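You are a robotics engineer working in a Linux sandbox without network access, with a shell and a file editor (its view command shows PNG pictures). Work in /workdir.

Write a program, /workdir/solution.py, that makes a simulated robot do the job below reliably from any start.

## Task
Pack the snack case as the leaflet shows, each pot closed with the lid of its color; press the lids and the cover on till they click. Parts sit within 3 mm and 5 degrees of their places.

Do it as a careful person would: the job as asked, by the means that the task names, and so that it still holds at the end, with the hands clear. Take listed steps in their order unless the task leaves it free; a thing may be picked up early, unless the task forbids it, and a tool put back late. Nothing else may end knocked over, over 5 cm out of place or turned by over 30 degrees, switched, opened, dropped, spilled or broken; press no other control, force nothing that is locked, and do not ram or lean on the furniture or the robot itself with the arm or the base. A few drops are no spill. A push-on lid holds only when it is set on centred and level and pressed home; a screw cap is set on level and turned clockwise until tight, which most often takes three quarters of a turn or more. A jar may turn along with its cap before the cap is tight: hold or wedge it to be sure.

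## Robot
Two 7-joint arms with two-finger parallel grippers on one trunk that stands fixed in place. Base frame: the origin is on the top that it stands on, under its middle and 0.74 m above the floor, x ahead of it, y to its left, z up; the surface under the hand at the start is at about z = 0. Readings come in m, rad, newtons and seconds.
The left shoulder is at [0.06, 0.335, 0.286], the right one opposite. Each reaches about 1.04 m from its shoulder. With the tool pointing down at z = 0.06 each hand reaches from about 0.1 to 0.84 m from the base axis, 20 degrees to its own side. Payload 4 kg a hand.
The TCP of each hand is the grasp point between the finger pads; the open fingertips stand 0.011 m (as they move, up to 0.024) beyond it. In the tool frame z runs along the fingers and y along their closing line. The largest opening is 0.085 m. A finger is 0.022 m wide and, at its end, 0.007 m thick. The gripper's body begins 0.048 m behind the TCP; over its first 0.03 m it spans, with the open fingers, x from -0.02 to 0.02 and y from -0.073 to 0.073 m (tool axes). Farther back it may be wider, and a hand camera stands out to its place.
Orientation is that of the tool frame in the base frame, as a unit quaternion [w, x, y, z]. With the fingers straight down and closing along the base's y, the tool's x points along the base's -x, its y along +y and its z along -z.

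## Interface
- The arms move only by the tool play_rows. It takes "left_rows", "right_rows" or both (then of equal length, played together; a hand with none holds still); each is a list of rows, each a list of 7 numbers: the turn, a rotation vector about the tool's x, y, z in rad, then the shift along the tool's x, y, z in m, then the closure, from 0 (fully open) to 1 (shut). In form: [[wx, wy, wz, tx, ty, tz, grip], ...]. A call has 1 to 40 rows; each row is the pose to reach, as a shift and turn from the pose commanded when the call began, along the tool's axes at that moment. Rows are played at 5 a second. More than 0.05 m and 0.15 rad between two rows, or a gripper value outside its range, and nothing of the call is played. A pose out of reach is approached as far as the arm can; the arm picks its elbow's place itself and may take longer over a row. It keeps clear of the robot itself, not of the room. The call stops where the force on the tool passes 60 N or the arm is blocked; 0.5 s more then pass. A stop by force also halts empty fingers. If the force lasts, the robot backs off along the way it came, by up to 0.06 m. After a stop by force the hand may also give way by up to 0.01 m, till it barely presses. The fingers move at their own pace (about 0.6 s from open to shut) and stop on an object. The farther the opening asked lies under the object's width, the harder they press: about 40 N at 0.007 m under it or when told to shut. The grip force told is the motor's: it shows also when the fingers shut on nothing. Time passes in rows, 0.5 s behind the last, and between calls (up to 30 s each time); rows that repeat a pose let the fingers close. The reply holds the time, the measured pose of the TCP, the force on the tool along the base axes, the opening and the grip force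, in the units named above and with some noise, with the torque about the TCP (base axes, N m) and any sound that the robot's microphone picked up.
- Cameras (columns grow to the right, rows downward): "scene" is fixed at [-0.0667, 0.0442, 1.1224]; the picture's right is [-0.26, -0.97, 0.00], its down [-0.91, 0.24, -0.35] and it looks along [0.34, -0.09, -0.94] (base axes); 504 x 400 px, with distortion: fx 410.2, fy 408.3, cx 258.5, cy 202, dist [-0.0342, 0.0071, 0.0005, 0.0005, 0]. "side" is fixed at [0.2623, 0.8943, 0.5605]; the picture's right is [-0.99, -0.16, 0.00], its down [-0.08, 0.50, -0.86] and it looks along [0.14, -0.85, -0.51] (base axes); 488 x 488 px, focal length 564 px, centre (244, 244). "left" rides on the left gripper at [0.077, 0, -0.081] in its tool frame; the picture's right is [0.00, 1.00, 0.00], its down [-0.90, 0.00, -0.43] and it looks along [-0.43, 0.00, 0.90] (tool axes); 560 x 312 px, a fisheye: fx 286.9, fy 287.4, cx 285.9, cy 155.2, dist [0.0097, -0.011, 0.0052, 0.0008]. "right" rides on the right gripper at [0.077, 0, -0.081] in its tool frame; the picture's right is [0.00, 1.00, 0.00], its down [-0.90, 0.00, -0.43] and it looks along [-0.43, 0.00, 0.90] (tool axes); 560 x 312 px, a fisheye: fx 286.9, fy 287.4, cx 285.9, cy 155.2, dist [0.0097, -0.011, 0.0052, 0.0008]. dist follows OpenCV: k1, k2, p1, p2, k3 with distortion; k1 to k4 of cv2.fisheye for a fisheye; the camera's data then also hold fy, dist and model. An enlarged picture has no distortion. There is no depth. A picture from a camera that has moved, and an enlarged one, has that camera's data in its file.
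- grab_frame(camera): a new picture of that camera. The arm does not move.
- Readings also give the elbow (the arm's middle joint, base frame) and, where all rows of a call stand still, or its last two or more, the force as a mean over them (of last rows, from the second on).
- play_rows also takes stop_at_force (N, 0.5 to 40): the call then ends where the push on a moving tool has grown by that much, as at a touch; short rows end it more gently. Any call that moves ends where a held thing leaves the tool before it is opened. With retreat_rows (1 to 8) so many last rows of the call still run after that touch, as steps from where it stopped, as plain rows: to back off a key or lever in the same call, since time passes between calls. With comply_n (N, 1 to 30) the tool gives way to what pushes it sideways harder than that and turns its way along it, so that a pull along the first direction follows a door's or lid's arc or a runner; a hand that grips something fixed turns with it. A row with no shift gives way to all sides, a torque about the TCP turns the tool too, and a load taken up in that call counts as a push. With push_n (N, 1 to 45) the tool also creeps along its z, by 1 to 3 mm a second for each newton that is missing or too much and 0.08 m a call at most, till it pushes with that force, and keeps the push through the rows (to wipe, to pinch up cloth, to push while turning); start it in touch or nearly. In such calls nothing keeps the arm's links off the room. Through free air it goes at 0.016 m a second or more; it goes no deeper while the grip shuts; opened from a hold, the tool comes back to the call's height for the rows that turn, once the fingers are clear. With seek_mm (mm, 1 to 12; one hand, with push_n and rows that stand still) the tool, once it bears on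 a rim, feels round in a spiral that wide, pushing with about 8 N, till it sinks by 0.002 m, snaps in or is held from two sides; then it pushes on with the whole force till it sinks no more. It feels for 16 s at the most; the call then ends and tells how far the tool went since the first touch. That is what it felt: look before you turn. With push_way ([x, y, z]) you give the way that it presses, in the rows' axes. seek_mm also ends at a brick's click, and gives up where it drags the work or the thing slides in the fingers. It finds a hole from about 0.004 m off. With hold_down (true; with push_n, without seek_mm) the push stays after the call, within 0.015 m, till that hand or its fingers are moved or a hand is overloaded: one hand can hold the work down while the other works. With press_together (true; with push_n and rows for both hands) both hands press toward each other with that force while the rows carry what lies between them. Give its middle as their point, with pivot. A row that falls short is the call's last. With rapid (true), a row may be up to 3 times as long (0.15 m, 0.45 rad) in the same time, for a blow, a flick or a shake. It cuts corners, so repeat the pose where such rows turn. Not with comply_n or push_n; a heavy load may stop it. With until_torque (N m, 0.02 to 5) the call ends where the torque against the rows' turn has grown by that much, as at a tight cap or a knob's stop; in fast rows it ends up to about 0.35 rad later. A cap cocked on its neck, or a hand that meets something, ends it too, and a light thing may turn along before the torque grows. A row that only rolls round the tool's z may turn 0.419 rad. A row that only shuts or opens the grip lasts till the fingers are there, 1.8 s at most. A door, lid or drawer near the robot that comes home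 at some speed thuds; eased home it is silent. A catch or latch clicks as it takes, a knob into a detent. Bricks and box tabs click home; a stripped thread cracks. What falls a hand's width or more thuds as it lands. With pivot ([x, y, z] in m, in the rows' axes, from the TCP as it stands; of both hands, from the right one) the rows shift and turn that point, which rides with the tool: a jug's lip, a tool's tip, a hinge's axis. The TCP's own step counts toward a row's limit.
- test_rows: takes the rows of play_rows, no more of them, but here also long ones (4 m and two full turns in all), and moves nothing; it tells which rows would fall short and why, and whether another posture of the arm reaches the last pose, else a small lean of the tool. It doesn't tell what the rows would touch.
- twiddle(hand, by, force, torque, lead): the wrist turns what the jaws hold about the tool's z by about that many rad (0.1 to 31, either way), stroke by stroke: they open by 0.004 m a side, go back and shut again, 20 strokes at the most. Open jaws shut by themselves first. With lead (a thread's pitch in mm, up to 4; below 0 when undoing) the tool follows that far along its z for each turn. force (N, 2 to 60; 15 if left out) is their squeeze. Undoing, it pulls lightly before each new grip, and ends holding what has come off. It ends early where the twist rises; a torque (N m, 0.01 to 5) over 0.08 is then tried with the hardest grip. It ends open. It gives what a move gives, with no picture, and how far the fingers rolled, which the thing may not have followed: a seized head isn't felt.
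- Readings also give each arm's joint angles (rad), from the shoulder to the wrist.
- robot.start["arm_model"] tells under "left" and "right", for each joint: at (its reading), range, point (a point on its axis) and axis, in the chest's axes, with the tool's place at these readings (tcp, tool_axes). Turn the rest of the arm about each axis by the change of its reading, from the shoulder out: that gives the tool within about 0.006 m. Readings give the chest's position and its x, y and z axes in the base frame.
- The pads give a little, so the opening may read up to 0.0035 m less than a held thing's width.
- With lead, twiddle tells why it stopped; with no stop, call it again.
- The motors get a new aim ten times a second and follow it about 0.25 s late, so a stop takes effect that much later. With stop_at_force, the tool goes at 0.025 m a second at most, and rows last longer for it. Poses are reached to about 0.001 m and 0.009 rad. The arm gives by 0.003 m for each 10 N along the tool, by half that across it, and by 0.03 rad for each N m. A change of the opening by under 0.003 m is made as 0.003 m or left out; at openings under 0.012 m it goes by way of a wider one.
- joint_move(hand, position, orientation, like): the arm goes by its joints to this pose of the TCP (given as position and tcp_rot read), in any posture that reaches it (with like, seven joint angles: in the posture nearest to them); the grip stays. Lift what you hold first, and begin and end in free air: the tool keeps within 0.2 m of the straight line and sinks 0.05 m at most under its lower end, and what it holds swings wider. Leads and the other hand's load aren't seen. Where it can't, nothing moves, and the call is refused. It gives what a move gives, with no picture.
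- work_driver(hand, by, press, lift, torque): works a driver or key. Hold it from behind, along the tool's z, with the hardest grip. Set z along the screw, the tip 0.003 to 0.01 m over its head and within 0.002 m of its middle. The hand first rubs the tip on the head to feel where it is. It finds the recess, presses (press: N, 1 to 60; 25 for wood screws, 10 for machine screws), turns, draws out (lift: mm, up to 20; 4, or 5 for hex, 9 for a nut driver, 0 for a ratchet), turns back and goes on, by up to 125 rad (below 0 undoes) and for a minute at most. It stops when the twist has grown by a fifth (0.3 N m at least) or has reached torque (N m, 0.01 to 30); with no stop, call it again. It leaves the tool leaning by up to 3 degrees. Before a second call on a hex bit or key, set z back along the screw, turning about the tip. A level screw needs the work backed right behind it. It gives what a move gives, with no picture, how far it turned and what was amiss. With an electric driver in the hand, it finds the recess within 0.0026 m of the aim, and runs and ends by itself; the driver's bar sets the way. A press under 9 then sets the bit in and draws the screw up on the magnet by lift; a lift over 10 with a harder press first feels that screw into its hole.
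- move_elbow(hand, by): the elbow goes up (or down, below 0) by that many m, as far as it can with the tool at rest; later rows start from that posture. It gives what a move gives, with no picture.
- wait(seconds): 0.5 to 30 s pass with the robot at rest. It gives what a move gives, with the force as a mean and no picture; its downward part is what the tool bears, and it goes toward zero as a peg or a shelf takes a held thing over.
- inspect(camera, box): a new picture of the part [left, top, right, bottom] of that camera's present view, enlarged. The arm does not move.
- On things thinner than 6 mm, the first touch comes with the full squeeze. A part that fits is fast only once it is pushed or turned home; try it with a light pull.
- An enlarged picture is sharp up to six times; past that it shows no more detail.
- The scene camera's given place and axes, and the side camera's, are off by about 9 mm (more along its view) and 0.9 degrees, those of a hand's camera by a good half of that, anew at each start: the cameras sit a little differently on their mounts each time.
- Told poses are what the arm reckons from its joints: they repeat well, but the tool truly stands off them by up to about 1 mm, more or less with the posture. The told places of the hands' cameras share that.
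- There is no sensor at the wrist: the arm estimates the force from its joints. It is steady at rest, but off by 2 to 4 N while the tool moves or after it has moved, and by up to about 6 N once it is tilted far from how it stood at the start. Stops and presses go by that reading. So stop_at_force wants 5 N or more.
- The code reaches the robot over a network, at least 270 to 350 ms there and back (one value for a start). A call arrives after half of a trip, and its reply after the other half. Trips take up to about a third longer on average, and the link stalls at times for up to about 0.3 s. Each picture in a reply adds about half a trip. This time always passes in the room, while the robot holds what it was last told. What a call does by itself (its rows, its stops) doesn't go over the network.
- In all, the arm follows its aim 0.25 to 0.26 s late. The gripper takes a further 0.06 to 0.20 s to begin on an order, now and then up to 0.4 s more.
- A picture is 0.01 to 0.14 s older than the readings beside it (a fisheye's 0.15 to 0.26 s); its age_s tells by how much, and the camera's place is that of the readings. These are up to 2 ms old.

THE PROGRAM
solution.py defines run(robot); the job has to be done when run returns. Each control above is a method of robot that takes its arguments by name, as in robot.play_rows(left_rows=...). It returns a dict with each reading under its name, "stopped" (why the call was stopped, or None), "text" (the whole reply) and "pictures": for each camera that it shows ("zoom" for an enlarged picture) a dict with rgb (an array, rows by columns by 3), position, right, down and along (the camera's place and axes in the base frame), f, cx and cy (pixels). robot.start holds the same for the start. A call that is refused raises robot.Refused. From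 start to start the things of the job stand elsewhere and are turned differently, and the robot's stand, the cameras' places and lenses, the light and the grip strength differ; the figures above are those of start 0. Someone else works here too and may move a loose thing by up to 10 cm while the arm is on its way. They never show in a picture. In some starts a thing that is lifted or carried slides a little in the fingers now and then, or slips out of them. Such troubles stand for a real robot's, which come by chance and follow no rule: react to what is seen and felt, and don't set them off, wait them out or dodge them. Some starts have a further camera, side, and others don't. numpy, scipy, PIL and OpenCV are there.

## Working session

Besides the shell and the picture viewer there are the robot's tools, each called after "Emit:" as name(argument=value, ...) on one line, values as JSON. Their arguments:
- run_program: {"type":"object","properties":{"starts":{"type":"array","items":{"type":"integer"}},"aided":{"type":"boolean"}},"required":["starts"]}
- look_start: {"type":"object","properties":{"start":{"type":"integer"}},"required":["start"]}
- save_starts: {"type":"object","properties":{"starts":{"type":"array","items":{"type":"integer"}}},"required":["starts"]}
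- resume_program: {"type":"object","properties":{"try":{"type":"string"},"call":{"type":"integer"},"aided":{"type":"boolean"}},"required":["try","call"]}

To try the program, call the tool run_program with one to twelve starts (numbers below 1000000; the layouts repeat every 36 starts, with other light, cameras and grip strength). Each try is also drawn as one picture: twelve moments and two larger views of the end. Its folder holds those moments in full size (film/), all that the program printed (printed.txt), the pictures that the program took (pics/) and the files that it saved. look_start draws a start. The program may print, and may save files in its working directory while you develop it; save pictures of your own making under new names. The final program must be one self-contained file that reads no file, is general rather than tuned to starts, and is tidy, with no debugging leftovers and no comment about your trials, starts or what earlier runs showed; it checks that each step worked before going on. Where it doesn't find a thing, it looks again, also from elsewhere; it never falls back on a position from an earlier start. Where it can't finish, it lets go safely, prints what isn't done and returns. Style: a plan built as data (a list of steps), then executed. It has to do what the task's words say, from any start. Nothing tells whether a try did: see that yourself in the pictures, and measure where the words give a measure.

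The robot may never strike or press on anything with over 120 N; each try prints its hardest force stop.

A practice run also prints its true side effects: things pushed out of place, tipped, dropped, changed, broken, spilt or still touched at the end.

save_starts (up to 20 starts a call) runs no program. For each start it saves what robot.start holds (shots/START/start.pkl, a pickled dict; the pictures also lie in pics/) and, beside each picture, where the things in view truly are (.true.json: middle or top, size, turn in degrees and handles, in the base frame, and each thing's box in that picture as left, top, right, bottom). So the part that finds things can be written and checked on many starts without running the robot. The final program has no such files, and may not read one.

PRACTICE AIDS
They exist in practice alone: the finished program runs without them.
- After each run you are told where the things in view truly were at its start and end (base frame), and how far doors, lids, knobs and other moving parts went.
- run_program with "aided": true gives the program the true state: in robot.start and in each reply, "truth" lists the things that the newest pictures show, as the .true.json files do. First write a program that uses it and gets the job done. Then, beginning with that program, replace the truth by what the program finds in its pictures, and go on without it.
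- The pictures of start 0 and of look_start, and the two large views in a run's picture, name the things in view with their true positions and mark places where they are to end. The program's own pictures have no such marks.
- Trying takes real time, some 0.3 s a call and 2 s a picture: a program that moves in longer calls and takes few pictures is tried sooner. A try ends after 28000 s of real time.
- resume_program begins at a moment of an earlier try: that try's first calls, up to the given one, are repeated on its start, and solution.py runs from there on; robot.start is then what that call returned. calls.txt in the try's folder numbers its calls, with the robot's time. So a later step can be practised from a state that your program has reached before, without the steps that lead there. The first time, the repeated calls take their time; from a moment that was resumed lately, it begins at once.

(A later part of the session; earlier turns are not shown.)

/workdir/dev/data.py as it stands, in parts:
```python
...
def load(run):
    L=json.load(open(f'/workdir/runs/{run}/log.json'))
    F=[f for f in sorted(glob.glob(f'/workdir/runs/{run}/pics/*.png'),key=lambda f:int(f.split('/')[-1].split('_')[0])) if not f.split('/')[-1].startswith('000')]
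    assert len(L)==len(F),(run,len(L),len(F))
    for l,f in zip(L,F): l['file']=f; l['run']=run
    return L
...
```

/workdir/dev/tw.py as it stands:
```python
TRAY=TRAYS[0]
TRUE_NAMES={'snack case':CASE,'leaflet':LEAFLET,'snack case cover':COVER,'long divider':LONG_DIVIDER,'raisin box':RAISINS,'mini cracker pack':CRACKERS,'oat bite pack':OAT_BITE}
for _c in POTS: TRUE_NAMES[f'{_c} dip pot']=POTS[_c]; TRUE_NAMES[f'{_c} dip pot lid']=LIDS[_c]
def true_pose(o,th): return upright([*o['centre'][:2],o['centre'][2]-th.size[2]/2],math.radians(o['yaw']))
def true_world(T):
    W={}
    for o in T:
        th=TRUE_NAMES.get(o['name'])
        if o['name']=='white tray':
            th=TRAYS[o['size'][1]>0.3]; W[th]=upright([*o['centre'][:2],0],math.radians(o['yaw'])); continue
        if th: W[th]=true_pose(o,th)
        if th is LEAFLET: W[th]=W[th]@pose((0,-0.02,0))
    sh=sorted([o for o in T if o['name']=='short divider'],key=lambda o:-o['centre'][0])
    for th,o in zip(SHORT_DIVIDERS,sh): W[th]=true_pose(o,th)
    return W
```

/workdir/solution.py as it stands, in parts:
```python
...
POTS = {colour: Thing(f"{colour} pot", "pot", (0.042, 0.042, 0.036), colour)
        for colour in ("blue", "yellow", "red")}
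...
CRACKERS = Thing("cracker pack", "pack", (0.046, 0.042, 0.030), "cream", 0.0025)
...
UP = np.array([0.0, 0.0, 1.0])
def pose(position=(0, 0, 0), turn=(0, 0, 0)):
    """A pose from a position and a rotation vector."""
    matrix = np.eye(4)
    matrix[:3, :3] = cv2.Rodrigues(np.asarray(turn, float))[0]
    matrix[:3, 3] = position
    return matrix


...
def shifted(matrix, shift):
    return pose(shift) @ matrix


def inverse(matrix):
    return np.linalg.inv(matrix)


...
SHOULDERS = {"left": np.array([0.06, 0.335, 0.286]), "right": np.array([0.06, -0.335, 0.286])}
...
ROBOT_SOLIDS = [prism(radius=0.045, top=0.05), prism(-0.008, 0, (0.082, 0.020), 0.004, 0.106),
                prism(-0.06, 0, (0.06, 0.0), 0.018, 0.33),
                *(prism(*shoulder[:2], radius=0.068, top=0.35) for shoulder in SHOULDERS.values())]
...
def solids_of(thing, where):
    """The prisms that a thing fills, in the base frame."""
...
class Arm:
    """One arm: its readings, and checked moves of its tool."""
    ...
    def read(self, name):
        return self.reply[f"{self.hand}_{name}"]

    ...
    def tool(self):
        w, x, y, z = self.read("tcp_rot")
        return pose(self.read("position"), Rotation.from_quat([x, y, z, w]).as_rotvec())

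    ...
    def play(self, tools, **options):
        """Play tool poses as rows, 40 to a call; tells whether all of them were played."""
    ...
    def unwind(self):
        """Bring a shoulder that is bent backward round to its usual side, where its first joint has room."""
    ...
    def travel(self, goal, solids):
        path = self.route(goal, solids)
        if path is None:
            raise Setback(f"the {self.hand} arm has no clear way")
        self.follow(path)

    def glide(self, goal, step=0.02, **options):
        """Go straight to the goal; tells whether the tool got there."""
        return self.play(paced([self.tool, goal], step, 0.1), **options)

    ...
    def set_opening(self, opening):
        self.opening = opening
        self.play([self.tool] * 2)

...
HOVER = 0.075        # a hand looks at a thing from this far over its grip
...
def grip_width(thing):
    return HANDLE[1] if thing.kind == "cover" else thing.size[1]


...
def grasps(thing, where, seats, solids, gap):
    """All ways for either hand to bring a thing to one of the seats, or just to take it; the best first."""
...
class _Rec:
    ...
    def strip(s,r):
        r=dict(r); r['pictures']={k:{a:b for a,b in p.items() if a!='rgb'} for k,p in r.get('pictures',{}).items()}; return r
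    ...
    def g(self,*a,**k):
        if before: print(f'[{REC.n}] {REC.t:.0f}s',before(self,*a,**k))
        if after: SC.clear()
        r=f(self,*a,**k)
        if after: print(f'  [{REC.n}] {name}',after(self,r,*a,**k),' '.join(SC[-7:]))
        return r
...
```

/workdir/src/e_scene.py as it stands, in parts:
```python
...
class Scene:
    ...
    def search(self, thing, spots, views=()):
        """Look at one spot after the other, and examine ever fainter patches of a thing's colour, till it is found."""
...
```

View /workdir/dev/view/m.png

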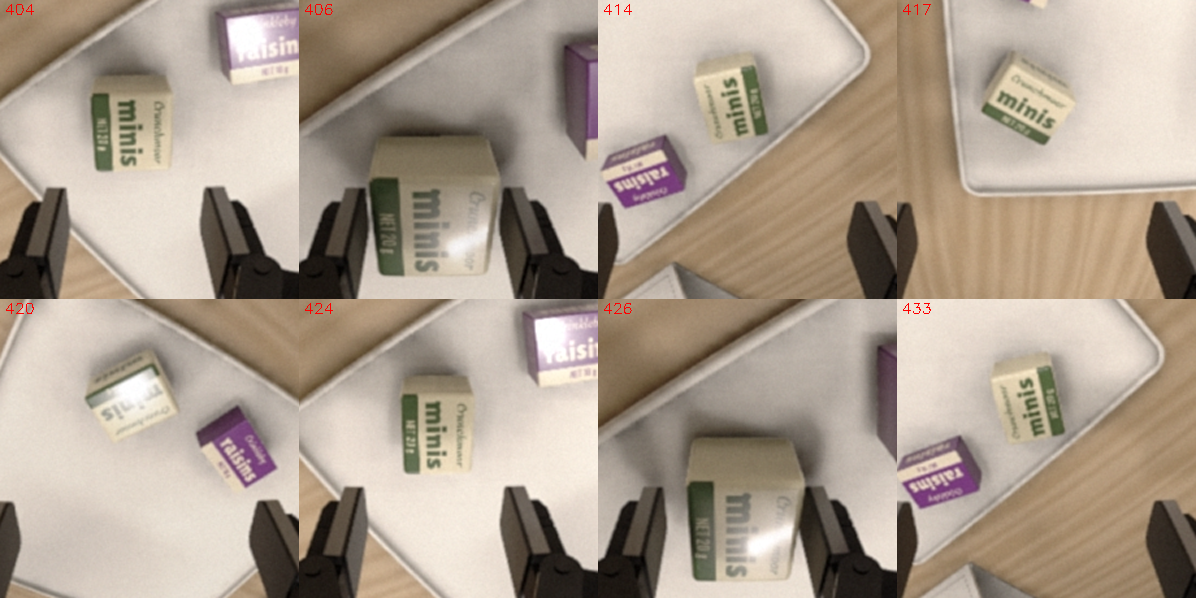

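```bash
cd /workdir; cat > dev/sq2.py <<'E'
def ramp_to(a,ops):
    rows=[]
    for o in ops:
        a.opening=o; rows+=a.rows([a.tool])[a.hand+'_rows']
    a.reply=a.robot.play_rows(**{a.hand+'_rows':rows}); a.aim=a.tool
def run(robot):
    arms={h:Arm(robot,h) for h in SHOULDERS}; W=true_world(robot.start['truth'])
    S=lambda *skip: np.vstack([solids_of(k,v) for k,v in W.items() if k not in skip]+[ROBOT_SOLIDS])
    for a in arms.values(): a.unwind()
    for a in list(arms.values())[::-1]: a.travel(a.rest,S())
    out=[]
    for end in (0.049,0.048,0.0465,0.045,0.0445,0.043):
        a.set_opening(0.06); a.set_opening(0.05); w0=a.width; t=a.reply['t']; ramp_to(a,np.linspace(0.05,end,11)[1:]); out.append(f"{w0*1000:.1f}>{end*1000:.1f}:{a.width*1000:.1f}({a.reply['t']-t:.1f}s)")
    print(*out)
    th=CRACKERS; w=grip_width(th); g=grasps(th,W[th],[W[th]],S(th),0.004)[0]; a=arms[g.hand]
    take=W[th]@inverse(g.grip); a.opening=w+0.008
    a.travel(shifted(take,UP*HOVER),S()); a.glide(take,0.01)
    for name in 'BCA':
        out=[]
        for n in range(10):
            a.set_opening(w+0.008); a.glide(take@pose((0,0.001*(-1)**n,0)))
            if name=='B': ramp_to(a,np.r_[np.arange(w+0.002,w-0.0039,-0.0004),w-0.004,w-0.004])
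            if name=='C': a.set_opening(w+0.0005); a.set_opening(w-0.0026)
            if name=='A': a.set_opening(w); a.set_opening(w-0.0036)
            out.append(f"{1000*(w-a.width):.1f}/{a.read('gripper_force'):.1f}"+('X' if a.reply['stopped'] else ''))
        print(name,*out)
    a.set_opening(w+0.008); a.glide(shifted(take,UP*HOVER))
E
cat src/*.py dev/tw.py dev/sq2.py > solution.py
```

```text
(no output)
```

Emit:
run_program(starts=[109,111,112], aided=true)

```text
start 109: the program ran to its end; ended at 235 s after 137 calls; force stops 0; side effects: case crackers broken; picture: runs/037_start109/film.png
truly, at the start (base frame, m): snack case middle [0.361, -0.099, 0.028], turned -92.0 degrees; long divider middle [0.297, -0.404, 0.03], turned -90.0 degrees; short divider middle [0.257, -0.404, 0.03], turned -90.0 degrees; short divider middle [0.217, -0.403, 0.03], turned -90.0 degrees; red dip pot middle [0.36, 0.223, 0.023], turned -89.0 degrees; yellow dip pot middle [0.361, 0.138, 0.023], turned -89.0 degrees; blue dip pot middle [0.321, 0.299, 0.023], turned -6.0 degrees; raisin box middle [0.448, 0.194, 0.016], turned -113.0 degrees; mini cracker pack middle [0.45, 0.28, 0.02], turned 148.0 degrees; oat bite pack middle [0.171, 0.111, 0.01], turned 52.0 degrees; red dip pot lid middle [0.218, 0.032, 0.006], turned 152.0 degrees; yellow dip pot lid middle [0.269, 0.155, 0.011], turned 109.0 degrees; blue dip pot lid middle [0.225, -0.157, 0.006], turned -70.0 degrees; snack case cover middle [0.406, -0.404, 0.02], turned -90.0 degrees; leaflet middle [0.637, -0.084, 0.133], turned -88.0 degrees; white tray middle [0.36, 0.223, 0.006], turned -89.0 degrees
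truly, at the end (base frame, m): snack case middle [0.361, -0.099, 0.028], turned -92.0 degrees; long divider middle [0.297, -0.404, 0.03], turned -90.0 degrees; short divider middle [0.257, -0.404, 0.03], turned -90.0 degrees; short divider middle [0.217, -0.403, 0.03], turned -90.0 degrees; red dip pot middle [0.36, 0.223, 0.023], turned -89.0 degrees; yellow dip pot middle [0.361, 0.138, 0.023], turned -89.0 degrees; blue dip pot middle [0.321, 0.299, 0.023], turned -6.0 degrees; raisin box middle [0.448, 0.194, 0.016], turned -113.0 degrees; mini cracker pack middle [0.45, 0.281, 0.02], turned 148.0 degrees; oat bite pack middle [0.171, 0.111, 0.01], turned 52.0 degrees; red dip pot lid middle [0.218, 0.032, 0.006], turned 152.0 degrees; yellow dip pot lid middle [0.269, 0.155, 0.011], turned 109.0 degrees; blue dip pot lid middle [0.225, -0.157, 0.006], turned -70.0 degrees; snack case cover middle [0.406, -0.404, 0.02], turned -90.0 degrees; white tray middle [0.36, 0.223, 0.006], turned -89.0 degrees; white tray middle [0.342, -0.404, 0.012], turned -90.0 degrees
50.4>49.0:50.4(2.8s) 50.4>48.0:50.4(3.0s) 50.4>46.5:47.2(2.8s) 50.4>45.0:44.5(3.4s) 50.4>44.5:44.5(2.8s) 50.4>43.0:44.5(2.9s)
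B 2.8/0.0 3.6/0.8 3.6/0.1 3.6/0.0 3.6/0.2 3.6/0.1 3.6/0.1 3.6/0.2 3.6/0.5 3.9/1.7
C 2.0/0.5 2.3/0.1 2.3/0.1 2.3/0.0 2.3/0.0 2.3/0.0 2.3/0.0 2.0/0.0 2.0/0.1 2.0/0.1
A 3.3/0.1 3.3/0.0 3.3/0.0 3.3/0.1 3.3/0.1 3.3/0.0 3.3/0.1 3.3/0.2 3.3/0.0 3.3/0.1

start 111: the program ran to its end; ended at 230 s after 137 calls; force stops 0; side effects: case crackers broken; picture: runs/037_start111/film.png
truly, at the start (base frame, m): snack case middle [0.355, -0.04, 0.028], turned -90.0 degrees; long divider middle [0.303, -0.33, 0.03], turned -87.0 degrees; short divider middle [0.263, -0.332, 0.03], turned -87.0 degrees; short divider middle [0.223, -0.334, 0.03], turned -87.0 degrees; red dip pot middle [0.365, 0.25, 0.023], turned -88.0 degrees; yellow dip pot middle [0.102, 0.139, 0.018], turned 2.0 degrees; blue dip pot middle [0.362, 0.335, 0.023], turned -88.0 degrees; raisin box middle [0.48, 0.206, 0.016], turned 101.0 degrees; mini cracker pack middle [0.23, -0.004, 0.015], turned 96.0 degrees; oat bite pack middle [0.483, 0.438, 0.01], turned 158.0 degrees; red dip pot lid middle [0.337, 0.438, 0.006], turned 22.0 degrees; yellow dip pot lid middle [0.254, 0.356, 0.011], turned -136.0 degrees; blue dip pot lid middle [0.335, 0.174, 0.011], turned 127.0 degrees; snack case cover middle [0.411, -0.323, 0.02], turned -87.0 degrees; leaflet middle [0.641, -0.079, 0.133], turned -91.0 degrees; white tray middle [0.365, 0.25, 0.006], turned -88.0 degrees
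truly, at the end (base frame, m): snack case middle [0.355, -0.04, 0.028], turned -90.0 degrees; long divider middle [0.303, -0.33, 0.03], turned -87.0 degrees; short divider middle [0.263, -0.332, 0.03], turned -87.0 degrees; short divider middle [0.223, -0.334, 0.03], turned -87.0 degrees; red dip pot middle [0.365, 0.25, 0.023], turned -88.0 degrees; yellow dip pot middle [0.102, 0.139, 0.018], turned 2.0 degrees; blue dip pot middle [0.362, 0.335, 0.023], turned -88.0 degrees; raisin box middle [0.48, 0.206, 0.016], turned 101.0 degrees; mini cracker pack middle [0.231, -0.005, 0.015], turned 96.0 degrees; oat bite pack middle [0.483, 0.438, 0.01], turned 158.0 degrees; red dip pot lid middle [0.337, 0.438, 0.006], turned 22.0 degrees; yellow dip pot lid middle [0.254, 0.356, 0.011], turned -136.0 degrees; blue dip pot lid middle [0.335, 0.174, 0.011], turned 127.0 degrees; snack case cover middle [0.411, -0.323, 0.02], turned -87.0 degrees; white tray middle [0.365, 0.25, 0.006], turned -88.0 degrees; white tray middle [0.347, -0.327, 0.012], turned -87.0 degrees
50.4>49.0:50.4(2.8s) 50.4>48.0:50.4(2.8s) 50.4>46.5:47.2(2.9s) 50.4>45.0:44.5(3.3s) 50.4>44.5:44.5(2.9s) 50.4>43.0:44.5(2.8s)
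B 3.6/0.1X 4.4/0.4 4.0/0.5 4.4/0.6 4.4/0.1 4.4/0.2 4.4/0.0 4.4/0.2 4.4/0.2 4.4/0.2
C 2.4/0.1 2.4/0.0 2.4/0.1 2.4/0.1 2.4/0.0 2.4/0.1 2.4/0.0 2.4/0.1 2.4/0.2 2.4/0.1
A 3.6/0.1 3.6/0.0 3.6/0.0 3.6/0.0 3.6/0.0 3.6/0.0 3.6/0.1 3.6/0.1 3.6/0.1 3.6/0.0

start 112: the program ran to its end; ended at 243 s after 137 calls; force stops 0; side effects: case crackers broken; picture: runs/037_start112/film.png
truly, at the start (base frame, m): snack case middle [0.377, -0.141, 0.028], turned -88.0 degrees; long divider middle [0.313, -0.427, 0.03], turned -92.0 degrees; short divider middle [0.273, -0.425, 0.03], turned -92.0 degrees; short divider middle [0.233, -0.424, 0.03], turned -92.0 degrees; red dip pot middle [0.345, 0.155, 0.023], turned -90.0 degrees; yellow dip pot middle [0.237, -0.065, 0.018], turned 43.0 degrees; blue dip pot middle [0.308, 0.063, 0.023], turned 80.0 degrees; raisin box middle [0.433, 0.07, 0.016], turned -85.0 degrees; mini cracker pack middle [0.513, 0.125, 0.015], turned 12.0 degrees; oat bite pack middle [0.285, 0.365, 0.01], turned -24.0 degrees; red dip pot lid middle [0.556, 0.227, 0.006], turned 85.0 degrees; yellow dip pot lid middle [0.237, 0.216, 0.011], turned -78.0 degrees; blue dip pot lid middle [0.13, 0.072, 0.006], turned -162.0 degrees; snack case cover middle [0.422, -0.43, 0.02], turned -92.0 degrees; leaflet middle [0.643, -0.178, 0.133], turned -88.0 degrees; white tray middle [0.358, -0.428, 0.012], turned -92.0 degrees
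truly, at the end (base frame, m): snack case middle [0.377, -0.141, 0.028], turned -88.0 degrees; long divider middle [0.313, -0.427, 0.03], turned -92.0 degrees; short divider middle [0.273, -0.425, 0.03], turned -92.0 degrees; short divider middle [0.233, -0.424, 0.03], turned -92.0 degrees; red dip pot middle [0.345, 0.155, 0.023], turned -90.0 degrees; yellow dip pot middle [0.237, -0.065, 0.018], turned 43.0 degrees; blue dip pot middle [0.308, 0.063, 0.023], turned 80.0 degrees; raisin box middle [0.433, 0.07, 0.016], turned -85.0 degrees; mini cracker pack middle [0.513, 0.126, 0.015], turned 12.0 degrees; oat bite pack middle [0.285, 0.365, 0.01], turned -24.0 degrees; red dip pot lid middle [0.556, 0.227, 0.006], turned 85.0 degrees; yellow dip pot lid middle [0.237, 0.216, 0.011], turned -78.0 degrees; blue dip pot lid middle [0.13, 0.072, 0.006], turned -162.0 degrees; snack case cover middle [0.422, -0.43, 0.02], turned -92.0 degrees; white tray middle [0.345, 0.155, 0.006], turned -90.0 degrees; white tray middle [0.358, -0.428, 0.012], turned -92.0 degrees
50.4>49.0:50.4(2.9s) 50.4>48.0:50.4(2.9s) 50.4>46.5:47.3(2.9s) 50.4>45.0:44.4(3.5s) 50.4>44.5:44.4(2.9s) 50.4>43.0:44.4(2.9s)
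B 2.8/0.1 3.9/0.1 3.9/0.0 3.9/0.1 3.9/0.1 3.9/0.0 3.9/0.0 3.9/0.0 3.9/0.0 3.9/0.2
C 2.8/0.1 2.8/0.0 2.8/0.1 2.8/0.1 2.8/0.1 2.8/0.0 2.8/0.1 2.8/0.0 2.8/0.1 2.8/0.1
A 3.9/0.0 3.9/0.0 3.9/0.0 3.9/0.1 3.9/0.1 3.9/0.1 3.9/0.1 3.9/0.0 3.9/0.0 3.9/0.1
```

```bash
cd /workdir; cat > dev/sq2.py <<'E'
def run(robot):
    arms={h:Arm(robot,h) for h in SHOULDERS}; W=true_world(robot.start['truth'])
    S=lambda *skip: np.vstack([solids_of(k,v) for k,v in W.items() if k not in skip]+[ROBOT_SOLIDS])
    for a in arms.values(): a.unwind()
    for a in list(arms.values())[::-1]: a.travel(a.rest,S())
    for th,levels in ((CRACKERS,((8,3,8),(4,3,6),(8,3.6,10),(4,3.6,6),(8,4.3,8),(8,5,6))),(POTS['red'],((8,5,5),(8,6.5,8),(4,6.5,4),(8,8,6)))):
        w=grip_width(th); g=grasps(th,W[th],[W[th]],S(th),0.004)[0]; a=arms[g.hand]
        take=W[th]@inverse(g.grip); a.opening=w+0.008
        a.travel(shifted(take,UP*HOVER),S()); a.glide(take,0.01)
        for gap,sq,count in levels:
            out=[]
            for n in range(count):
                a.set_opening(w+gap/1000); a.glide(take@pose((0,0.0007*(-1)**n,0)))
                a.set_opening(w-sq/1000)
                out.append(f"{1000*(w-a.width):.1f}/{a.read('gripper_force'):.0f}"+('X' if a.reply['stopped'] else '')+('!' if 'heard' in a.reply['text'] else ''))
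            print(th.name[:3],gap,sq,*out)
        a.set_opening(w+0.008); a.glide(shifted(take,UP*HOVER)); a.travel(a.rest,S())
E
cat src/*.py dev/tw.py dev/sq2.py > solution.py
```

```text
(no output)
```

Emit:
run_program(starts=[109,111,112,101], aided=true)

```text
start 109: the program ran to its end; ended at 309 s after 219 calls; force stops 0; side effects: case crackers broken; picture: runs/038_start109/film.png
truly, at the start (base frame, m): snack case middle [0.361, -0.099, 0.028], turned -92.0 degrees; long divider middle [0.297, -0.404, 0.03], turned -90.0 degrees; short divider middle [0.257, -0.404, 0.03], turned -90.0 degrees; short divider middle [0.217, -0.403, 0.03], turned -90.0 degrees; red dip pot middle [0.36, 0.223, 0.023], turned -89.0 degrees; yellow dip pot middle [0.361, 0.138, 0.023], turned -89.0 degrees; blue dip pot middle [0.321, 0.299, 0.023], turned -6.0 degrees; raisin box middle [0.448, 0.194, 0.016], turned -113.0 degrees; mini cracker pack middle [0.45, 0.28, 0.02], turned 148.0 degrees; oat bite pack middle [0.171, 0.111, 0.01], turned 52.0 degrees; red dip pot lid middle [0.218, 0.032, 0.006], turned 152.0 degrees; yellow dip pot lid middle [0.269, 0.155, 0.011], turned 109.0 degrees; blue dip pot lid middle [0.225, -0.157, 0.006], turned -70.0 degrees; snack case cover middle [0.406, -0.404, 0.02], turned -90.0 degrees; leaflet middle [0.637, -0.084, 0.133], turned -88.0 degrees; white tray middle [0.36, 0.223, 0.006], turned -89.0 degrees
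truly, at the end (base frame, m): snack case middle [0.361, -0.099, 0.028], turned -92.0 degrees; long divider middle [0.297, -0.404, 0.03], turned -90.0 degrees; short divider middle [0.257, -0.404, 0.03], turned -90.0 degrees; short divider middle [0.217, -0.403, 0.03], turned -90.0 degrees; red dip pot middle [0.359, 0.224, 0.023], turned -88.0 degrees; yellow dip pot middle [0.361, 0.138, 0.023], turned -89.0 degrees; blue dip pot middle [0.321, 0.299, 0.023], turned -6.0 degrees; raisin box middle [0.448, 0.194, 0.016], turned -113.0 degrees; mini cracker pack middle [0.448, 0.282, 0.02], turned 148.0 degrees; oat bite pack middle [0.171, 0.111, 0.01], turned 52.0 degrees; red dip pot lid middle [0.218, 0.032, 0.006], turned 152.0 degrees; yellow dip pot lid middle [0.269, 0.155, 0.011], turned 109.0 degrees; blue dip pot lid middle [0.225, -0.157, 0.006], turned -70.0 degrees; snack case cover middle [0.406, -0.404, 0.02], turned -90.0 degrees; white tray middle [0.342, -0.404, 0.012], turned -90.0 degrees
cra 8 3 1.7/6 1.7/4 2.3/13 2.8/0 2.8/0 2.8/0 2.8/0 2.8/0
cra 4 3 2.8/0 2.8/0 2.8/0 2.8/0 2.8/0 2.8/0
cra 8 3.6 3.9/0 3.9/0 3.9/0 3.9/0 3.9/0 3.9/0 3.9/0 3.9/0 3.9/0 3.9/0
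cra 4 3.6 3.9/0 3.9/0 3.9/0 3.9/0 3.9/0 3.9/0
cra 8 4.3 3.9/0 3.9/0 3.9/0 3.9/0 3.9/0 3.9/0 3.9/0 3.9/0
cra 8 5 4.9/0 4.9/0 4.9/0 4.9/0 4.9/0 4.9/0
red 8 5 2.0/12 2.0/12 2.0/12 2.0/12 2.0/12
red 8 6.5 2.3/18 2.3/17 2.3/18 2.3/18 2.3/22 2.3/18 2.3/17 2.3/19
red 4 6.5 2.3/17 2.3/16 2.3/16 2.3/16
red 8 8 3.3/25 3.3/19 3.6/21 3.6/22 3.6/22 3.6/22

start 111: the program ran to its end; ended at 304 s after 219 calls; force stops 0; side effects: case crackers broken; picture: runs/038_start111/film.png
truly, at the start (base frame, m): snack case middle [0.355, -0.04, 0.028], turned -90.0 degrees; long divider middle [0.303, -0.33, 0.03], turned -87.0 degrees; short divider middle [0.263, -0.332, 0.03], turned -87.0 degrees; short divider middle [0.223, -0.334, 0.03], turned -87.0 degrees; red dip pot middle [0.365, 0.25, 0.023], turned -88.0 degrees; yellow dip pot middle [0.102, 0.139, 0.018], turned 2.0 degrees; blue dip pot middle [0.362, 0.335, 0.023], turned -88.0 degrees; raisin box middle [0.48, 0.206, 0.016], turned 101.0 degrees; mini cracker pack middle [0.23, -0.004, 0.015], turned 96.0 degrees; oat bite pack middle [0.483, 0.438, 0.01], turned 158.0 degrees; red dip pot lid middle [0.337, 0.438, 0.006], turned 22.0 degrees; yellow dip pot lid middle [0.254, 0.356, 0.011], turned -136.0 degrees; blue dip pot lid middle [0.335, 0.174, 0.011], turned 127.0 degrees; snack case cover middle [0.411, -0.323, 0.02], turned -87.0 degrees; leaflet middle [0.641, -0.079, 0.133], turned -91.0 degrees; white tray middle [0.365, 0.25, 0.006], turned -88.0 degrees
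truly, at the end (base frame, m): snack case middle [0.355, -0.04, 0.028], turned -90.0 degrees; long divider middle [0.303, -0.33, 0.03], turned -87.0 degrees; short divider middle [0.263, -0.332, 0.03], turned -87.0 degrees; short divider middle [0.223, -0.334, 0.03], turned -87.0 degrees; red dip pot middle [0.364, 0.25, 0.023], turned -86.0 degrees; yellow dip pot middle [0.102, 0.139, 0.018], turned 2.0 degrees; blue dip pot middle [0.362, 0.335, 0.023], turned -88.0 degrees; raisin box middle [0.48, 0.206, 0.016], turned 101.0 degrees; mini cracker pack middle [0.23, 0.0, 0.015], turned 96.0 degrees; oat bite pack middle [0.483, 0.438, 0.01], turned 158.0 degrees; red dip pot lid middle [0.337, 0.438, 0.006], turned 22.0 degrees; yellow dip pot lid middle [0.254, 0.356, 0.011], turned -136.0 degrees; blue dip pot lid middle [0.335, 0.174, 0.011], turned 127.0 degrees; snack case cover middle [0.411, -0.323, 0.02], turned -87.0 degrees; white tray middle [0.347, -0.327, 0.012], turned -87.0 degrees
cra 8 3 1.6/4X 2.7/0 2.7/0 2.7/0 3.3/0 3.3/0 3.3/0 3.3/0
cra 4 3 3.3/0 3.3/0 3.3/0 3.3/0 3.3/0 3.3/0
cra 8 3.6 3.3/0 3.3/0 3.3/0 3.3/0 3.3/0 3.3/0 3.3/0 3.3/0 3.3/0 3.3/0
cra 4 3.6 3.3/0 3.3/0 3.3/0 3.3/0 3.3/0 3.3/0
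cra 8 4.3 4.4/0 4.4/0 4.4/0 4.4/0 4.4/0 4.4/0 4.4/0 4.4/0
cra 8 5 4.8/2 4.8/2 4.4/1 4.4/0 4.4/0 4.4/0
red 8 5 2.0/13 2.0/11 1.6/10 1.6/10 1.6/11
red 8 6.5 2.4/18 2.4/17 2.4/18 2.4/18 2.4/17 2.4/18 2.4/18 2.4/18
red 4 6.5 2.4/18 2.4/18 2.4/18 2.4/18
red 8 8 2.7/20 2.7/21 2.7/22 2.7/22 2.7/22 2.7/22

start 112: the program ran to its end; ended at 313 s after 219 calls; force stops 0; side effects: case crackers broken; picture: runs/038_start112/film.png
truly, at the start (base frame, m): snack case middle [0.377, -0.141, 0.028], turned -88.0 degrees; long divider middle [0.313, -0.427, 0.03], turned -92.0 degrees; short divider middle [0.273, -0.425, 0.03], turned -92.0 degrees; short divider middle [0.233, -0.424, 0.03], turned -92.0 degrees; red dip pot middle [0.345, 0.155, 0.023], turned -90.0 degrees; yellow dip pot middle [0.237, -0.065, 0.018], turned 43.0 degrees; blue dip pot middle [0.308, 0.063, 0.023], turned 80.0 degrees; raisin box middle [0.433, 0.07, 0.016], turned -85.0 degrees; mini cracker pack middle [0.513, 0.125, 0.015], turned 12.0 degrees; oat bite pack middle [0.285, 0.365, 0.01], turned -24.0 degrees; red dip pot lid middle [0.556, 0.227, 0.006], turned 85.0 degrees; yellow dip pot lid middle [0.237, 0.216, 0.011], turned -78.0 degrees; blue dip pot lid middle [0.13, 0.072, 0.006], turned -162.0 degrees; snack case cover middle [0.422, -0.43, 0.02], turned -92.0 degrees; leaflet middle [0.643, -0.178, 0.133], turned -88.0 degrees; white tray middle [0.358, -0.428, 0.012], turned -92.0 degrees
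truly, at the end (base frame, m): snack case middle [0.377, -0.141, 0.028], turned -88.0 degrees; long divider middle [0.313, -0.427, 0.03], turned -92.0 degrees; short divider middle [0.273, -0.425, 0.03], turned -92.0 degrees; short divider middle [0.233, -0.424, 0.03], turned -92.0 degrees; red dip pot middle [0.344, 0.154, 0.023], turned -87.0 degrees; yellow dip pot middle [0.237, -0.065, 0.018], turned 43.0 degrees; blue dip pot middle [0.308, 0.063, 0.023], turned 80.0 degrees; raisin box middle [0.433, 0.07, 0.016], turned -85.0 degrees; mini cracker pack middle [0.513, 0.126, 0.015], turned 12.0 degrees; oat bite pack middle [0.285, 0.365, 0.01], turned -24.0 degrees; red dip pot lid middle [0.556, 0.227, 0.006], turned 85.0 degrees; yellow dip pot lid middle [0.237, 0.216, 0.011], turned -78.0 degrees; blue dip pot lid middle [0.13, 0.072, 0.006], turned -162.0 degrees; snack case cover middle [0.422, -0.43, 0.02], turned -92.0 degrees; white tray middle [0.358, -0.428, 0.012], turned -92.0 degrees
cra 8 3 3.2/0X 3.2/0 3.2/0 3.2/0 3.2/0 3.2/0 3.2/0 3.2/0
cra 4 3 3.2/0 3.2/0 3.2/0 3.2/0 3.2/0 3.2/0
cra 8 3.6 3.2/0 3.2/0 3.2/0 3.2/0 3.2/0 3.2/0 3.2/0 3.2/0 3.2/0 3.2/0
cra 4 3.6 3.2/0 3.2/0 3.2/0 3.2/0 3.2/0 3.2/0
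cra 8 4.3 4.6/0 4.6/0 4.6/0 4.6/0 4.6/0 4.6/0 4.6/0 4.6/0
cra 8 5 4.9/1 4.9/1 4.6/0 4.6/0 4.6/0 4.6/0
red 8 5 1.7/10 1.7/10 1.7/10 1.7/10 1.7/10
red 8 6.5 2.1/17 2.1/17 2.1/17 2.1/16 2.1/17 2.1/17 2.1/17 2.1/17
red 4 6.5 2.1/17 2.1/17 2.1/17 2.1/16
red 8 8 2.5/20 2.5/21 2.1/21 2.5/21 2.5/21 2.5/20

start 101: the program ran to its end; ended at 305 s after 219 calls; force stops 0; side effects: case crackers broken; picture: runs/038_start101/film.png
truly, at the start (base frame, m): snack case middle [0.355, -0.09, 0.028], turned -90.0 degrees; long divider middle [0.305, -0.38, 0.03], turned -88.0 degrees; short divider middle [0.265, -0.381, 0.03], turned -88.0 degrees; short divider middle [0.225, -0.383, 0.03], turned -88.0 degrees; red dip pot middle [0.348, 0.198, 0.023], turned -89.0 degrees; yellow dip pot middle [0.488, -0.008, 0.018], turned 66.0 degrees; blue dip pot middle [0.302, 0.107, 0.023], turned -172.0 degrees; raisin box middle [0.376, 0.103, 0.016], turned 16.0 degrees; mini cracker pack middle [0.285, 0.429, 0.015], turned -114.0 degrees; oat bite pack middle [0.484, 0.407, 0.01], turned -15.0 degrees; red dip pot lid middle [0.282, 0.208, 0.011], turned -86.0 degrees; yellow dip pot lid middle [0.074, 0.159, 0.006], turned 118.0 degrees; blue dip pot lid middle [0.201, -0.087, 0.006], turned -164.0 degrees; snack case cover middle [0.414, -0.375, 0.02], turned -88.0 degrees; leaflet middle [0.635, -0.09, 0.133], turned -90.0 degrees; white tray middle [0.348, 0.198, 0.006], turned -89.0 degrees
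truly, at the end (base frame, m): snack case middle [0.355, -0.09, 0.028], turned -90.0 degrees; long divider middle [0.305, -0.38, 0.03], turned -88.0 degrees; short divider middle [0.265, -0.381, 0.03], turned -88.0 degrees; short divider middle [0.225, -0.383, 0.03], turned -88.0 degrees; red dip pot middle [0.348, 0.197, 0.023], turned -89.0 degrees; yellow dip pot middle [0.488, -0.008, 0.018], turned 66.0 degrees; blue dip pot middle [0.302, 0.107, 0.023], turned -172.0 degrees; raisin box middle [0.376, 0.103, 0.016], turned 16.0 degrees; mini cracker pack middle [0.279, 0.419, 0.015], turned -114.0 degrees; oat bite pack middle [0.484, 0.407, 0.01], turned -15.0 degrees; red dip pot lid middle [0.282, 0.208, 0.011], turned -86.0 degrees; yellow dip pot lid middle [0.074, 0.159, 0.006], turned 118.0 degrees; blue dip pot lid middle [0.201, -0.087, 0.006], turned -164.0 degrees; snack case cover middle [0.414, -0.375, 0.02], turned -88.0 degrees; white tray middle [0.35, -0.378, 0.012], turned -88.0 degrees
cra 8 3 1.7/6 1.7/5 1.7/6 1.7/5 1.9/12 3.1/0 3.1/0 3.1/0
cra 4 3 3.1/0 3.1/0 3.1/0 3.1/0 3.1/0 3.1/0
cra 8 3.6 3.1/0 3.1/0 3.1/0 3.1/0 3.1/0 3.1/0 3.1/0 3.1/0 3.1/0 3.1/0
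cra 4 3.6 3.1/0 3.1/0 3.1/0 3.1/0 3.1/0 3.1/0
cra 8 4.3 4.3/0 4.3/0 4.3/0 4.3/0 4.3/0 4.3/0 4.3/0 4.3/0
cra 8 5 4.8/1 4.8/1 4.3/1 4.3/0 4.3/0 4.3/0
red 8 5 2.4/11 2.4/12 2.4/12 2.4/13 2.4/13
red 8 6.5 2.4/15 2.9/19 2.4/15 2.4/17 2.4/16 2.9/17 2.4/15 2.9/18
red 4 6.5 2.4/16 2.4/16 2.4/15 2.4/17
red 8 8 3.1/26 3.6/24 3.6/23 3.6/21 3.6/24 3.6/22
```

```bash
cd /workdir/dev; python3 - <<E
import pickle,glob,numpy as np
L=pickle.load(open('/workdir/runs/036_start112/rec.pkl','rb'))
print([k for k in L[1][2] if 'left' in k or k=='t'],L[1][0])
for i in range(322,330): print(i,L[i][0],L[i][2].get('t'))
for i in range(345,350): print(i,L[i][0],L[i][2].get('t'))
for run,c in (('033_start109',319),('033_start111',339),('033_start100',349),('033_start101',323),('033_start102',348),('033_start103',357),('033_start104',440),('033_start105',335)):
    L=pickle.load(open('/workdir/runs/'+run+'/rec.pkl','rb')); print(run,round(L[c][2]['t']-L[c-1][2]['t'],1),L[c][0],len(list(L[c][1].values())[0]))
E
```

```text
[] test_rows
322 grab_frame None
323 play_rows 606.9
324 grab_frame None
325 play_rows 608.8
326 play_rows 610.9
327 play_rows 612.4
328 play_rows 614.2
329 test_rows None
345 play_rows 656.3
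346 grab_frame None
347 play_rows 658.2
348 play_rows 659.5
349 play_rows 661.2Traceback (most recent call last):
  File "<stdin>", line 7, in <module>
KeyError: 't'
```

```bash
cd /workdir/dev; cat > e.py <<'E'
import pickle,glob,re,sys,os,numpy as np
O=[]
for d in sorted(glob.glob('/workdir/runs/0[23]*')):
    if not os.path.exists(d+'/rec.pkl') or not os.path.exists(d+'/out.txt'): continue
    t=open(d+'/out.txt').read()
    m=re.search(r'\[(\d+)\] \d+s == cracker',t)
    if not m: continue
    L=pickle.load(open(d+'/rec.pkl','rb')); i0=int(m.group(1))
    for i in range(i0,min(i0+40,len(L))):
        n,k,r=L[i]
        if n!='play_rows' or isinstance(r,str): continue
        h='left' if 'left_rows' in k else 'right'; rows=k[h+'_rows']; op=(1-rows[-1][6])*0.085
        if len(rows)==2 and op<0.04 and op>0.015:
            tb=[L[j][2]['t'] for j in range(i-4,i) if L[j][0]=='play_rows'][-1]
            O.append((round(r['t']-tb,1),f"{os.path.basename(d)[1:].replace('_start','/')}:{r[h+'_grip_width']*1000:.1f}/{r[h+'_gripper_force']:.0f}")); break
for t in sorted({t for t,_ in O}): print(t,*[s for u,s in O if u==t])
E
python3 e.py
```

```text
1.3 36/109:40.3/6
1.7 20/4:39.4/8 25/2:38.4/14 27/2:39.6/15 28/1:39.3/9 28/13:39.6/10 28/25:38.9/9 28/4:39.4/9 28/5:39.5/10 29/57:39.5/11 32/74:38.7/11
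1.8 27/3:39.7/10 27/6:39.3/9 28/10:39.2/9 28/14:39.6/8 29/55:39.1/12 29/60:40.2/8 29/64:39.7/8 32/54:39.5/11 32/78:39.6/9 33/102:38.8/15 33/106:39.2/9 33/107:38.8/9 33/108:39.0/7
1.9 25/14:39.6/8 25/6:39.3/9 27/11:38.7/10 28/8:38.8/8 29/52:39.2/12 29/56:39.6/10 29/58:39.6/9 29/62:39.5/9 29/63:39.5/8 30/67:39.6/10 30/89:39.2/9 32/71:39.7/9 33/104:39.2/10
2.0 21/7:39.9/10 30/65:39.2/9 33/105:39.6/9
2.1 28/7:39.9/8 36/112:38.8/1
2.2 27/17:38.3/10
2.3 25/5:39.5/10 28/32:39.8/11 29/51:40.2/10 32/72:38.4/12
2.4 27/34:39.2/10 28/9:39.5/11 29/59:39.7/10 30/66:39.6/10 33/100:39.6/10 33/101:38.4/10 33/103:38.4/11
2.5 28/12:38.8/11
2.7 33/110:39.6/11
2.8 33/109:36.8/0 33/111:36.4/0
```

```bash
cd /workdir; cat > dev/sq2.py <<'E'
def run(robot):
    arms={h:Arm(robot,h) for h in SHOULDERS}; W=true_world(robot.start['truth'])
    S=lambda *skip: np.vstack([solids_of(k,v) for k,v in W.items() if k not in skip]+[ROBOT_SOLIDS])
    for a in arms.values(): a.unwind()
    for a in list(arms.values())[::-1]: a.travel(a.rest,S())
    th=CRACKERS
    w=grip_width(th); g=grasps(th,W[th],[W[th]],S(th),0.004)[0]; a=arms[g.hand]
    take=W[th]@inverse(g.grip); a.opening=w+0.008
    a.travel(shifted(take,UP*HOVER),S()); a.glide(take,0.01)
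    rd=lambda: f"{1000*(0.042-a.width):.1f}/{a.read('gripper_force'):.0f}"+('X' if a.reply['stopped'] else '')
    for mode,sq,count in (('M',3.3,12),('M',5.5,8),('S',5.5,10),('S',3.3,5)):
        out=[]
        for n in range(count):
            a.set_opening(w+0.008); a.glide(take@pose((0.0015*(mode=='M'),0.0007*(-1)**n,0))); t=a.reply['t']
            if mode=='S': a.set_opening(w-sq/1000)
            else: a.opening=w-sq/1000; a.play([a.tool@pose((-0.0015,0,0))])
            s=f"{a.reply['t']-t:.1f}s:"+rd(); last=rd()
            for k in range(3):
                a.reply=robot.wait(seconds=0.5)
                if abs(a.read('gripper_force')-float(last.split('/')[1].strip('X')))>2: s+='>'+rd()
                last=rd()
            out.append(s)
            if a.read('gripper_force')<1.5: w-=0.0045; out.append('##')
        print(mode,sq,*out)
    a.set_opening(w+0.008); a.glide(shifted(take,UP*HOVER))
E
cat src/*.py dev/tw.py dev/sq2.py > solution.py
```

```text
(no output)
```

Emit:
run_program(starts=[109,111,112], aided=true)

```text
start 109: the program ran to its end; ended at 308 s after 219 calls; force stops 0; side effects: case crackers broken; picture: runs/039_start109/film.png
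truly, at the start (base frame, m): snack case middle [0.361, -0.099, 0.028], turned -92.0 degrees; long divider middle [0.297, -0.404, 0.03], turned -90.0 degrees; short divider middle [0.257, -0.404, 0.03], turned -90.0 degrees; short divider middle [0.217, -0.403, 0.03], turned -90.0 degrees; red dip pot middle [0.36, 0.223, 0.023], turned -89.0 degrees; yellow dip pot middle [0.361, 0.138, 0.023], turned -89.0 degrees; blue dip pot middle [0.321, 0.299, 0.023], turned -6.0 degrees; raisin box middle [0.448, 0.194, 0.016], turned -113.0 degrees; mini cracker pack middle [0.45, 0.28, 0.02], turned 148.0 degrees; oat bite pack middle [0.171, 0.111, 0.01], turned 52.0 degrees; red dip pot lid middle [0.218, 0.032, 0.006], turned 152.0 degrees; yellow dip pot lid middle [0.269, 0.155, 0.011], turned 109.0 degrees; blue dip pot lid middle [0.225, -0.157, 0.006], turned -70.0 degrees; snack case cover middle [0.406, -0.404, 0.02], turned -90.0 degrees; leaflet middle [0.637, -0.084, 0.133], turned -88.0 degrees; white tray middle [0.36, 0.223, 0.006], turned -89.0 degrees
truly, at the end (base frame, m): snack case middle [0.361, -0.099, 0.028], turned -92.0 degrees; long divider middle [0.297, -0.404, 0.03], turned -90.0 degrees; short divider middle [0.257, -0.404, 0.03], turned -90.0 degrees; short divider middle [0.217, -0.403, 0.03], turned -90.0 degrees; red dip pot middle [0.36, 0.223, 0.023], turned -89.0 degrees; yellow dip pot middle [0.361, 0.138, 0.023], turned -89.0 degrees; blue dip pot middle [0.321, 0.299, 0.023], turned -6.0 degrees; raisin box middle [0.448, 0.194, 0.016], turned -113.0 degrees; mini cracker pack middle [0.421, 0.306, 0.02], turned 169.0 degrees; oat bite pack middle [0.171, 0.111, 0.01], turned 52.0 degrees; red dip pot lid middle [0.218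, 0.032, 0.006], turned 152.0 degrees; yellow dip pot lid middle [0.269, 0.155, 0.011], turned 109.0 degrees; blue dip pot lid middle [0.225, -0.157, 0.006], turned -70.0 degrees; snack case cover middle [0.406, -0.404, 0.02], turned -90.0 degrees; white tray middle [0.36, 0.223, 0.006], turned -89.0 degrees; white tray middle [0.342, -0.404, 0.012], turned -90.0 degrees
M 3.3 1.6s:1.7/6 1.6s:2.0/7 1.6s:1.7/6 1.6s:2.0/7 1.6s:2.0/7 1.6s:1.7/5 1.7s:2.0/2 ## 1.6s:11.6/4>8.4/0 ## 1.6s:10.8/8 1.6s:10.3/4>11.6/1 ## 1.5s:13.2/16 1.5s:13.2/15
M 5.5 1.6s:15.1/23>14.8/20 1.5s:15.1/20 1.1s:15.1/21>15.1/18 1.5s:15.1/18 1.1s:15.1/21 1.6s:15.1/18 1.6s:15.1/19 1.1s:19.3/0 ##
S 5.5 1.3s:23.1/0 ## 1.2s:27.9/0 ## 1.3s:32.4/0 ## 1.2s:36.4/0 ## 1.3s:42.0/30 1.2s:42.0/30 1.2s:42.0/30 1.2s:42.0/30 1.3s:42.0/30 1.2s:42.0/30
S 3.3 1.3s:40.1/0 ## 1.4s:42.0/29 1.6s:42.0/30 1.4s:42.0/30 1.5s:42.0/30

start 111: the program ran to its end; ended at 297 s after 219 calls; force stops 0; side effects: case crackers broken; picture: runs/039_start111/film.png
truly, at the start (base frame, m): snack case middle [0.355, -0.04, 0.028], turned -90.0 degrees; long divider middle [0.303, -0.33, 0.03], turned -87.0 degrees; short divider middle [0.263, -0.332, 0.03], turned -87.0 degrees; short divider middle [0.223, -0.334, 0.03], turned -87.0 degrees; red dip pot middle [0.365, 0.25, 0.023], turned -88.0 degrees; yellow dip pot middle [0.102, 0.139, 0.018], turned 2.0 degrees; blue dip pot middle [0.362, 0.335, 0.023], turned -88.0 degrees; raisin box middle [0.48, 0.206, 0.016], turned 101.0 degrees; mini cracker pack middle [0.23, -0.004, 0.015], turned 96.0 degrees; oat bite pack middle [0.483, 0.438, 0.01], turned 158.0 degrees; red dip pot lid middle [0.337, 0.438, 0.006], turned 22.0 degrees; yellow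 dip pot lid middle [0.254, 0.356, 0.011], turned -136.0 degrees; blue dip pot lid middle [0.335, 0.174, 0.011], turned 127.0 degrees; snack case cover middle [0.411, -0.323, 0.02], turned -87.0 degrees; leaflet middle [0.641, -0.079, 0.133], turned -91.0 degrees; white tray middle [0.365, 0.25, 0.006], turned -88.0 degrees
truly, at the end (base frame, m): snack case middle [0.355, -0.04, 0.028], turned -90.0 degrees; long divider middle [0.303, -0.33, 0.03], turned -87.0 degrees; short divider middle [0.263, -0.332, 0.03], turned -87.0 degrees; short divider middle [0.223, -0.334, 0.03], turned -87.0 degrees; red dip pot middle [0.365, 0.25, 0.023], turned -88.0 degrees; yellow dip pot middle [0.102, 0.139, 0.018], turned 2.0 degrees; blue dip pot middle [0.362, 0.335, 0.023], turned -88.0 degrees; raisin box middle [0.48, 0.206, 0.016], turned 101.0 degrees; mini cracker pack middle [0.225, 0.029, 0.015], turned 96.0 degrees; oat bite pack middle [0.483, 0.438, 0.01], turned 158.0 degrees; red dip pot lid middle [0.337, 0.438, 0.006], turned 22.0 degrees; yellow dip pot lid middle [0.254, 0.356, 0.011], turned -136.0 degrees; blue dip pot lid middle [0.335, 0.174, 0.011], turned 127.0 degrees; snack case cover middle [0.411, -0.323, 0.02], turned -87.0 degrees; white tray middle [0.365, 0.25, 0.006], turned -88.0 degrees; white tray middle [0.347, -0.327, 0.012], turned -87.0 degrees
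M 3.3 1.5s:2.0/6 1.5s:1.6/5 1.6s:2.4/16>2.7/1 ## 1.6s:5.2/11 1.5s:5.2/11 1.5s:5.2/10 1.5s:5.2/10 1.5s:5.2/10 1.5s:5.2/10 1.5s:5.6/10 1.5s:5.2/8 1.5s:5.2/9
M 5.5 1.5s:7.9/12>7.5/10 1.5s:7.5/9 1.5s:7.5/8 1.5s:7.5/10 1.5s:7.5/9 1.5s:7.5/8 1.6s:7.5/8 1.5s:7.9/10
S 5.5 1.2s:7.5/8 1.3s:7.5/8 1.2s:7.5/8 1.3s:7.5/8 1.2s:7.5/7 1.3s:7.5/8 1.2s:7.5/7 1.2s:7.5/8 1.3s:7.5/8 1.2s:7.5/8
S 3.3 1.3s:6.8/4 1.2s:6.8/3 1.2s:6.8/4 1.3s:6.8/3 1.2s:7.2/6

start 112: the program ran to its end; ended at 315 s after 219 calls; force stops 0; side effects: case crackers broken; picture: runs/039_start112/film.png
truly, at the start (base frame, m): snack case middle [0.377, -0.141, 0.028], turned -88.0 degrees; long divider middle [0.313, -0.427, 0.03], turned -92.0 degrees; short divider middle [0.273, -0.425, 0.03], turned -92.0 degrees; short divider middle [0.233, -0.424, 0.03], turned -92.0 degrees; red dip pot middle [0.345, 0.155, 0.023], turned -90.0 degrees; yellow dip pot middle [0.237, -0.065, 0.018], turned 43.0 degrees; blue dip pot middle [0.308, 0.063, 0.023], turned 80.0 degrees; raisin box middle [0.433, 0.07, 0.016], turned -85.0 degrees; mini cracker pack middle [0.513, 0.125, 0.015], turned 12.0 degrees; oat bite pack middle [0.285, 0.365, 0.01], turned -24.0 degrees; red dip pot lid middle [0.556, 0.227, 0.006], turned 85.0 degrees; yellow dip pot lid middle [0.237, 0.216, 0.011], turned -78.0 degrees; blue dip pot lid middle [0.13, 0.072, 0.006], turned -162.0 degrees; snack case cover middle [0.422, -0.43, 0.02], turned -92.0 degrees; leaflet middle [0.643, -0.178, 0.133], turned -88.0 degrees; white tray middle [0.358, -0.428, 0.012], turned -92.0 degrees
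truly, at the end (base frame, m): snack case middle [0.377, -0.141, 0.028], turned -88.0 degrees; long divider middle [0.313, -0.427, 0.03], turned -92.0 degrees; short divider middle [0.273, -0.425, 0.03], turned -92.0 degrees; short divider middle [0.233, -0.424, 0.03], turned -92.0 degrees; red dip pot middle [0.342, 0.155, 0.023], turned -90.0 degrees; yellow dip pot middle [0.237, -0.065, 0.018], turned 43.0 degrees; blue dip pot middle [0.305, 0.063, 0.023], turned 81.0 degrees; raisin box middle [0.43, 0.071, 0.016], turned -85.0 degrees; mini cracker pack middle [0.509, 0.124, 0.015], turned 12.0 degrees; oat bite pack middle [0.285, 0.365, 0.01], turned -24.0 degrees; red dip pot lid middle [0.556, 0.227, 0.006], turned 85.0 degrees; yellow dip pot lid middle [0.234, 0.216, 0.011], turned -77.0 degrees; blue dip pot lid middle [0.13, 0.072, 0.006], turned -162.0 degrees; snack case cover middle [0.422, -0.43, 0.02], turned -92.0 degrees; white tray middle [0.342, 0.155, 0.006], turned -90.0 degrees; white tray middle [0.358, -0.428, 0.012], turned -92.0 degrees
M 3.3 1.6s:1.7/6 1.6s:1.7/5 1.6s:1.7/5 1.6s:1.7/5 1.6s:2.1/6 1.6s:1.7/5 1.6s:2.8/13>2.1/6>3.5/0 ## 1.6s:5.6/9 1.7s:5.6/8 1.7s:5.6/8 1.6s:5.6/8 1.6s:5.6/7
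M 5.5 1.6s:6.7/14 1.5s:6.7/13 1.6s:6.7/13 1.6s:6.7/13 1.5s:6.7/14 1.6s:6.7/14 1.5s:6.7/14 1.6s:6.7/13
S 5.5 1.9s:6.7/13 1.9s:6.7/14 2.0s:6.7/14 2.0s:6.7/14 1.3s:6.7/14 1.3s:6.7/14 1.3s:6.7/14 1.3s:6.7/15 1.3s:6.7/15 1.3s:6.7/13
S 3.3 1.3s:6.0/6 1.3s:6.3/14>6.0/8 1.3s:5.6/6 1.3s:6.0/6 1.3s:6.0/8
```

```bash
cd /workdir; cat > dev/sq2.py <<'E'
def run(robot):
    arms={h:Arm(robot,h) for h in SHOULDERS}; W=true_world(robot.start['truth'])
    S=lambda *skip: np.vstack([solids_of(k,v) for k,v in W.items() if k not in skip]+[ROBOT_SOLIDS])
    for a in arms.values(): a.unwind()
    for a in list(arms.values())[::-1]: a.travel(a.rest,S())
    th=CRACKERS
    w=grip_width(th); g=grasps(th,W[th],[W[th]],S(th),0.004)[0]; a=arms[g.hand]
    take=W[th]@inverse(g.grip); a.opening=w+0.008
    a.travel(shifted(take,UP*HOVER),S()); a.glide(take,0.01)
    for sq,count in ((1.4,20),(2.0,30),(6.5,25),(5.5,15)):
        out=[]; zero=0
        for n in range(count):
            a.opening=w+0.008; a.play([take@pose((0,0.0007*(-1)**n,0))]*2)
            a.set_opening(w-sq/1000); f=a.read('gripper_force'); x='X'*bool(a.reply['stopped'])
            a.reply=robot.wait(seconds=1); f2=a.read('gripper_force')
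            out.append(f"{f:.0f}{x}"+(f">{f2:.0f}" if abs(f-f2)>2 else ''))
            zero+=f2<0.5
            if zero>2: break
        print(sq,f'{1000*(w-a.width):.1f}:',*out)
    a.set_opening(w+0.008); a.glide(shifted(take,UP*HOVER))
E
cat src/*.py dev/tw.py dev/sq2.py > solution.py
```

```text
(no output)
```

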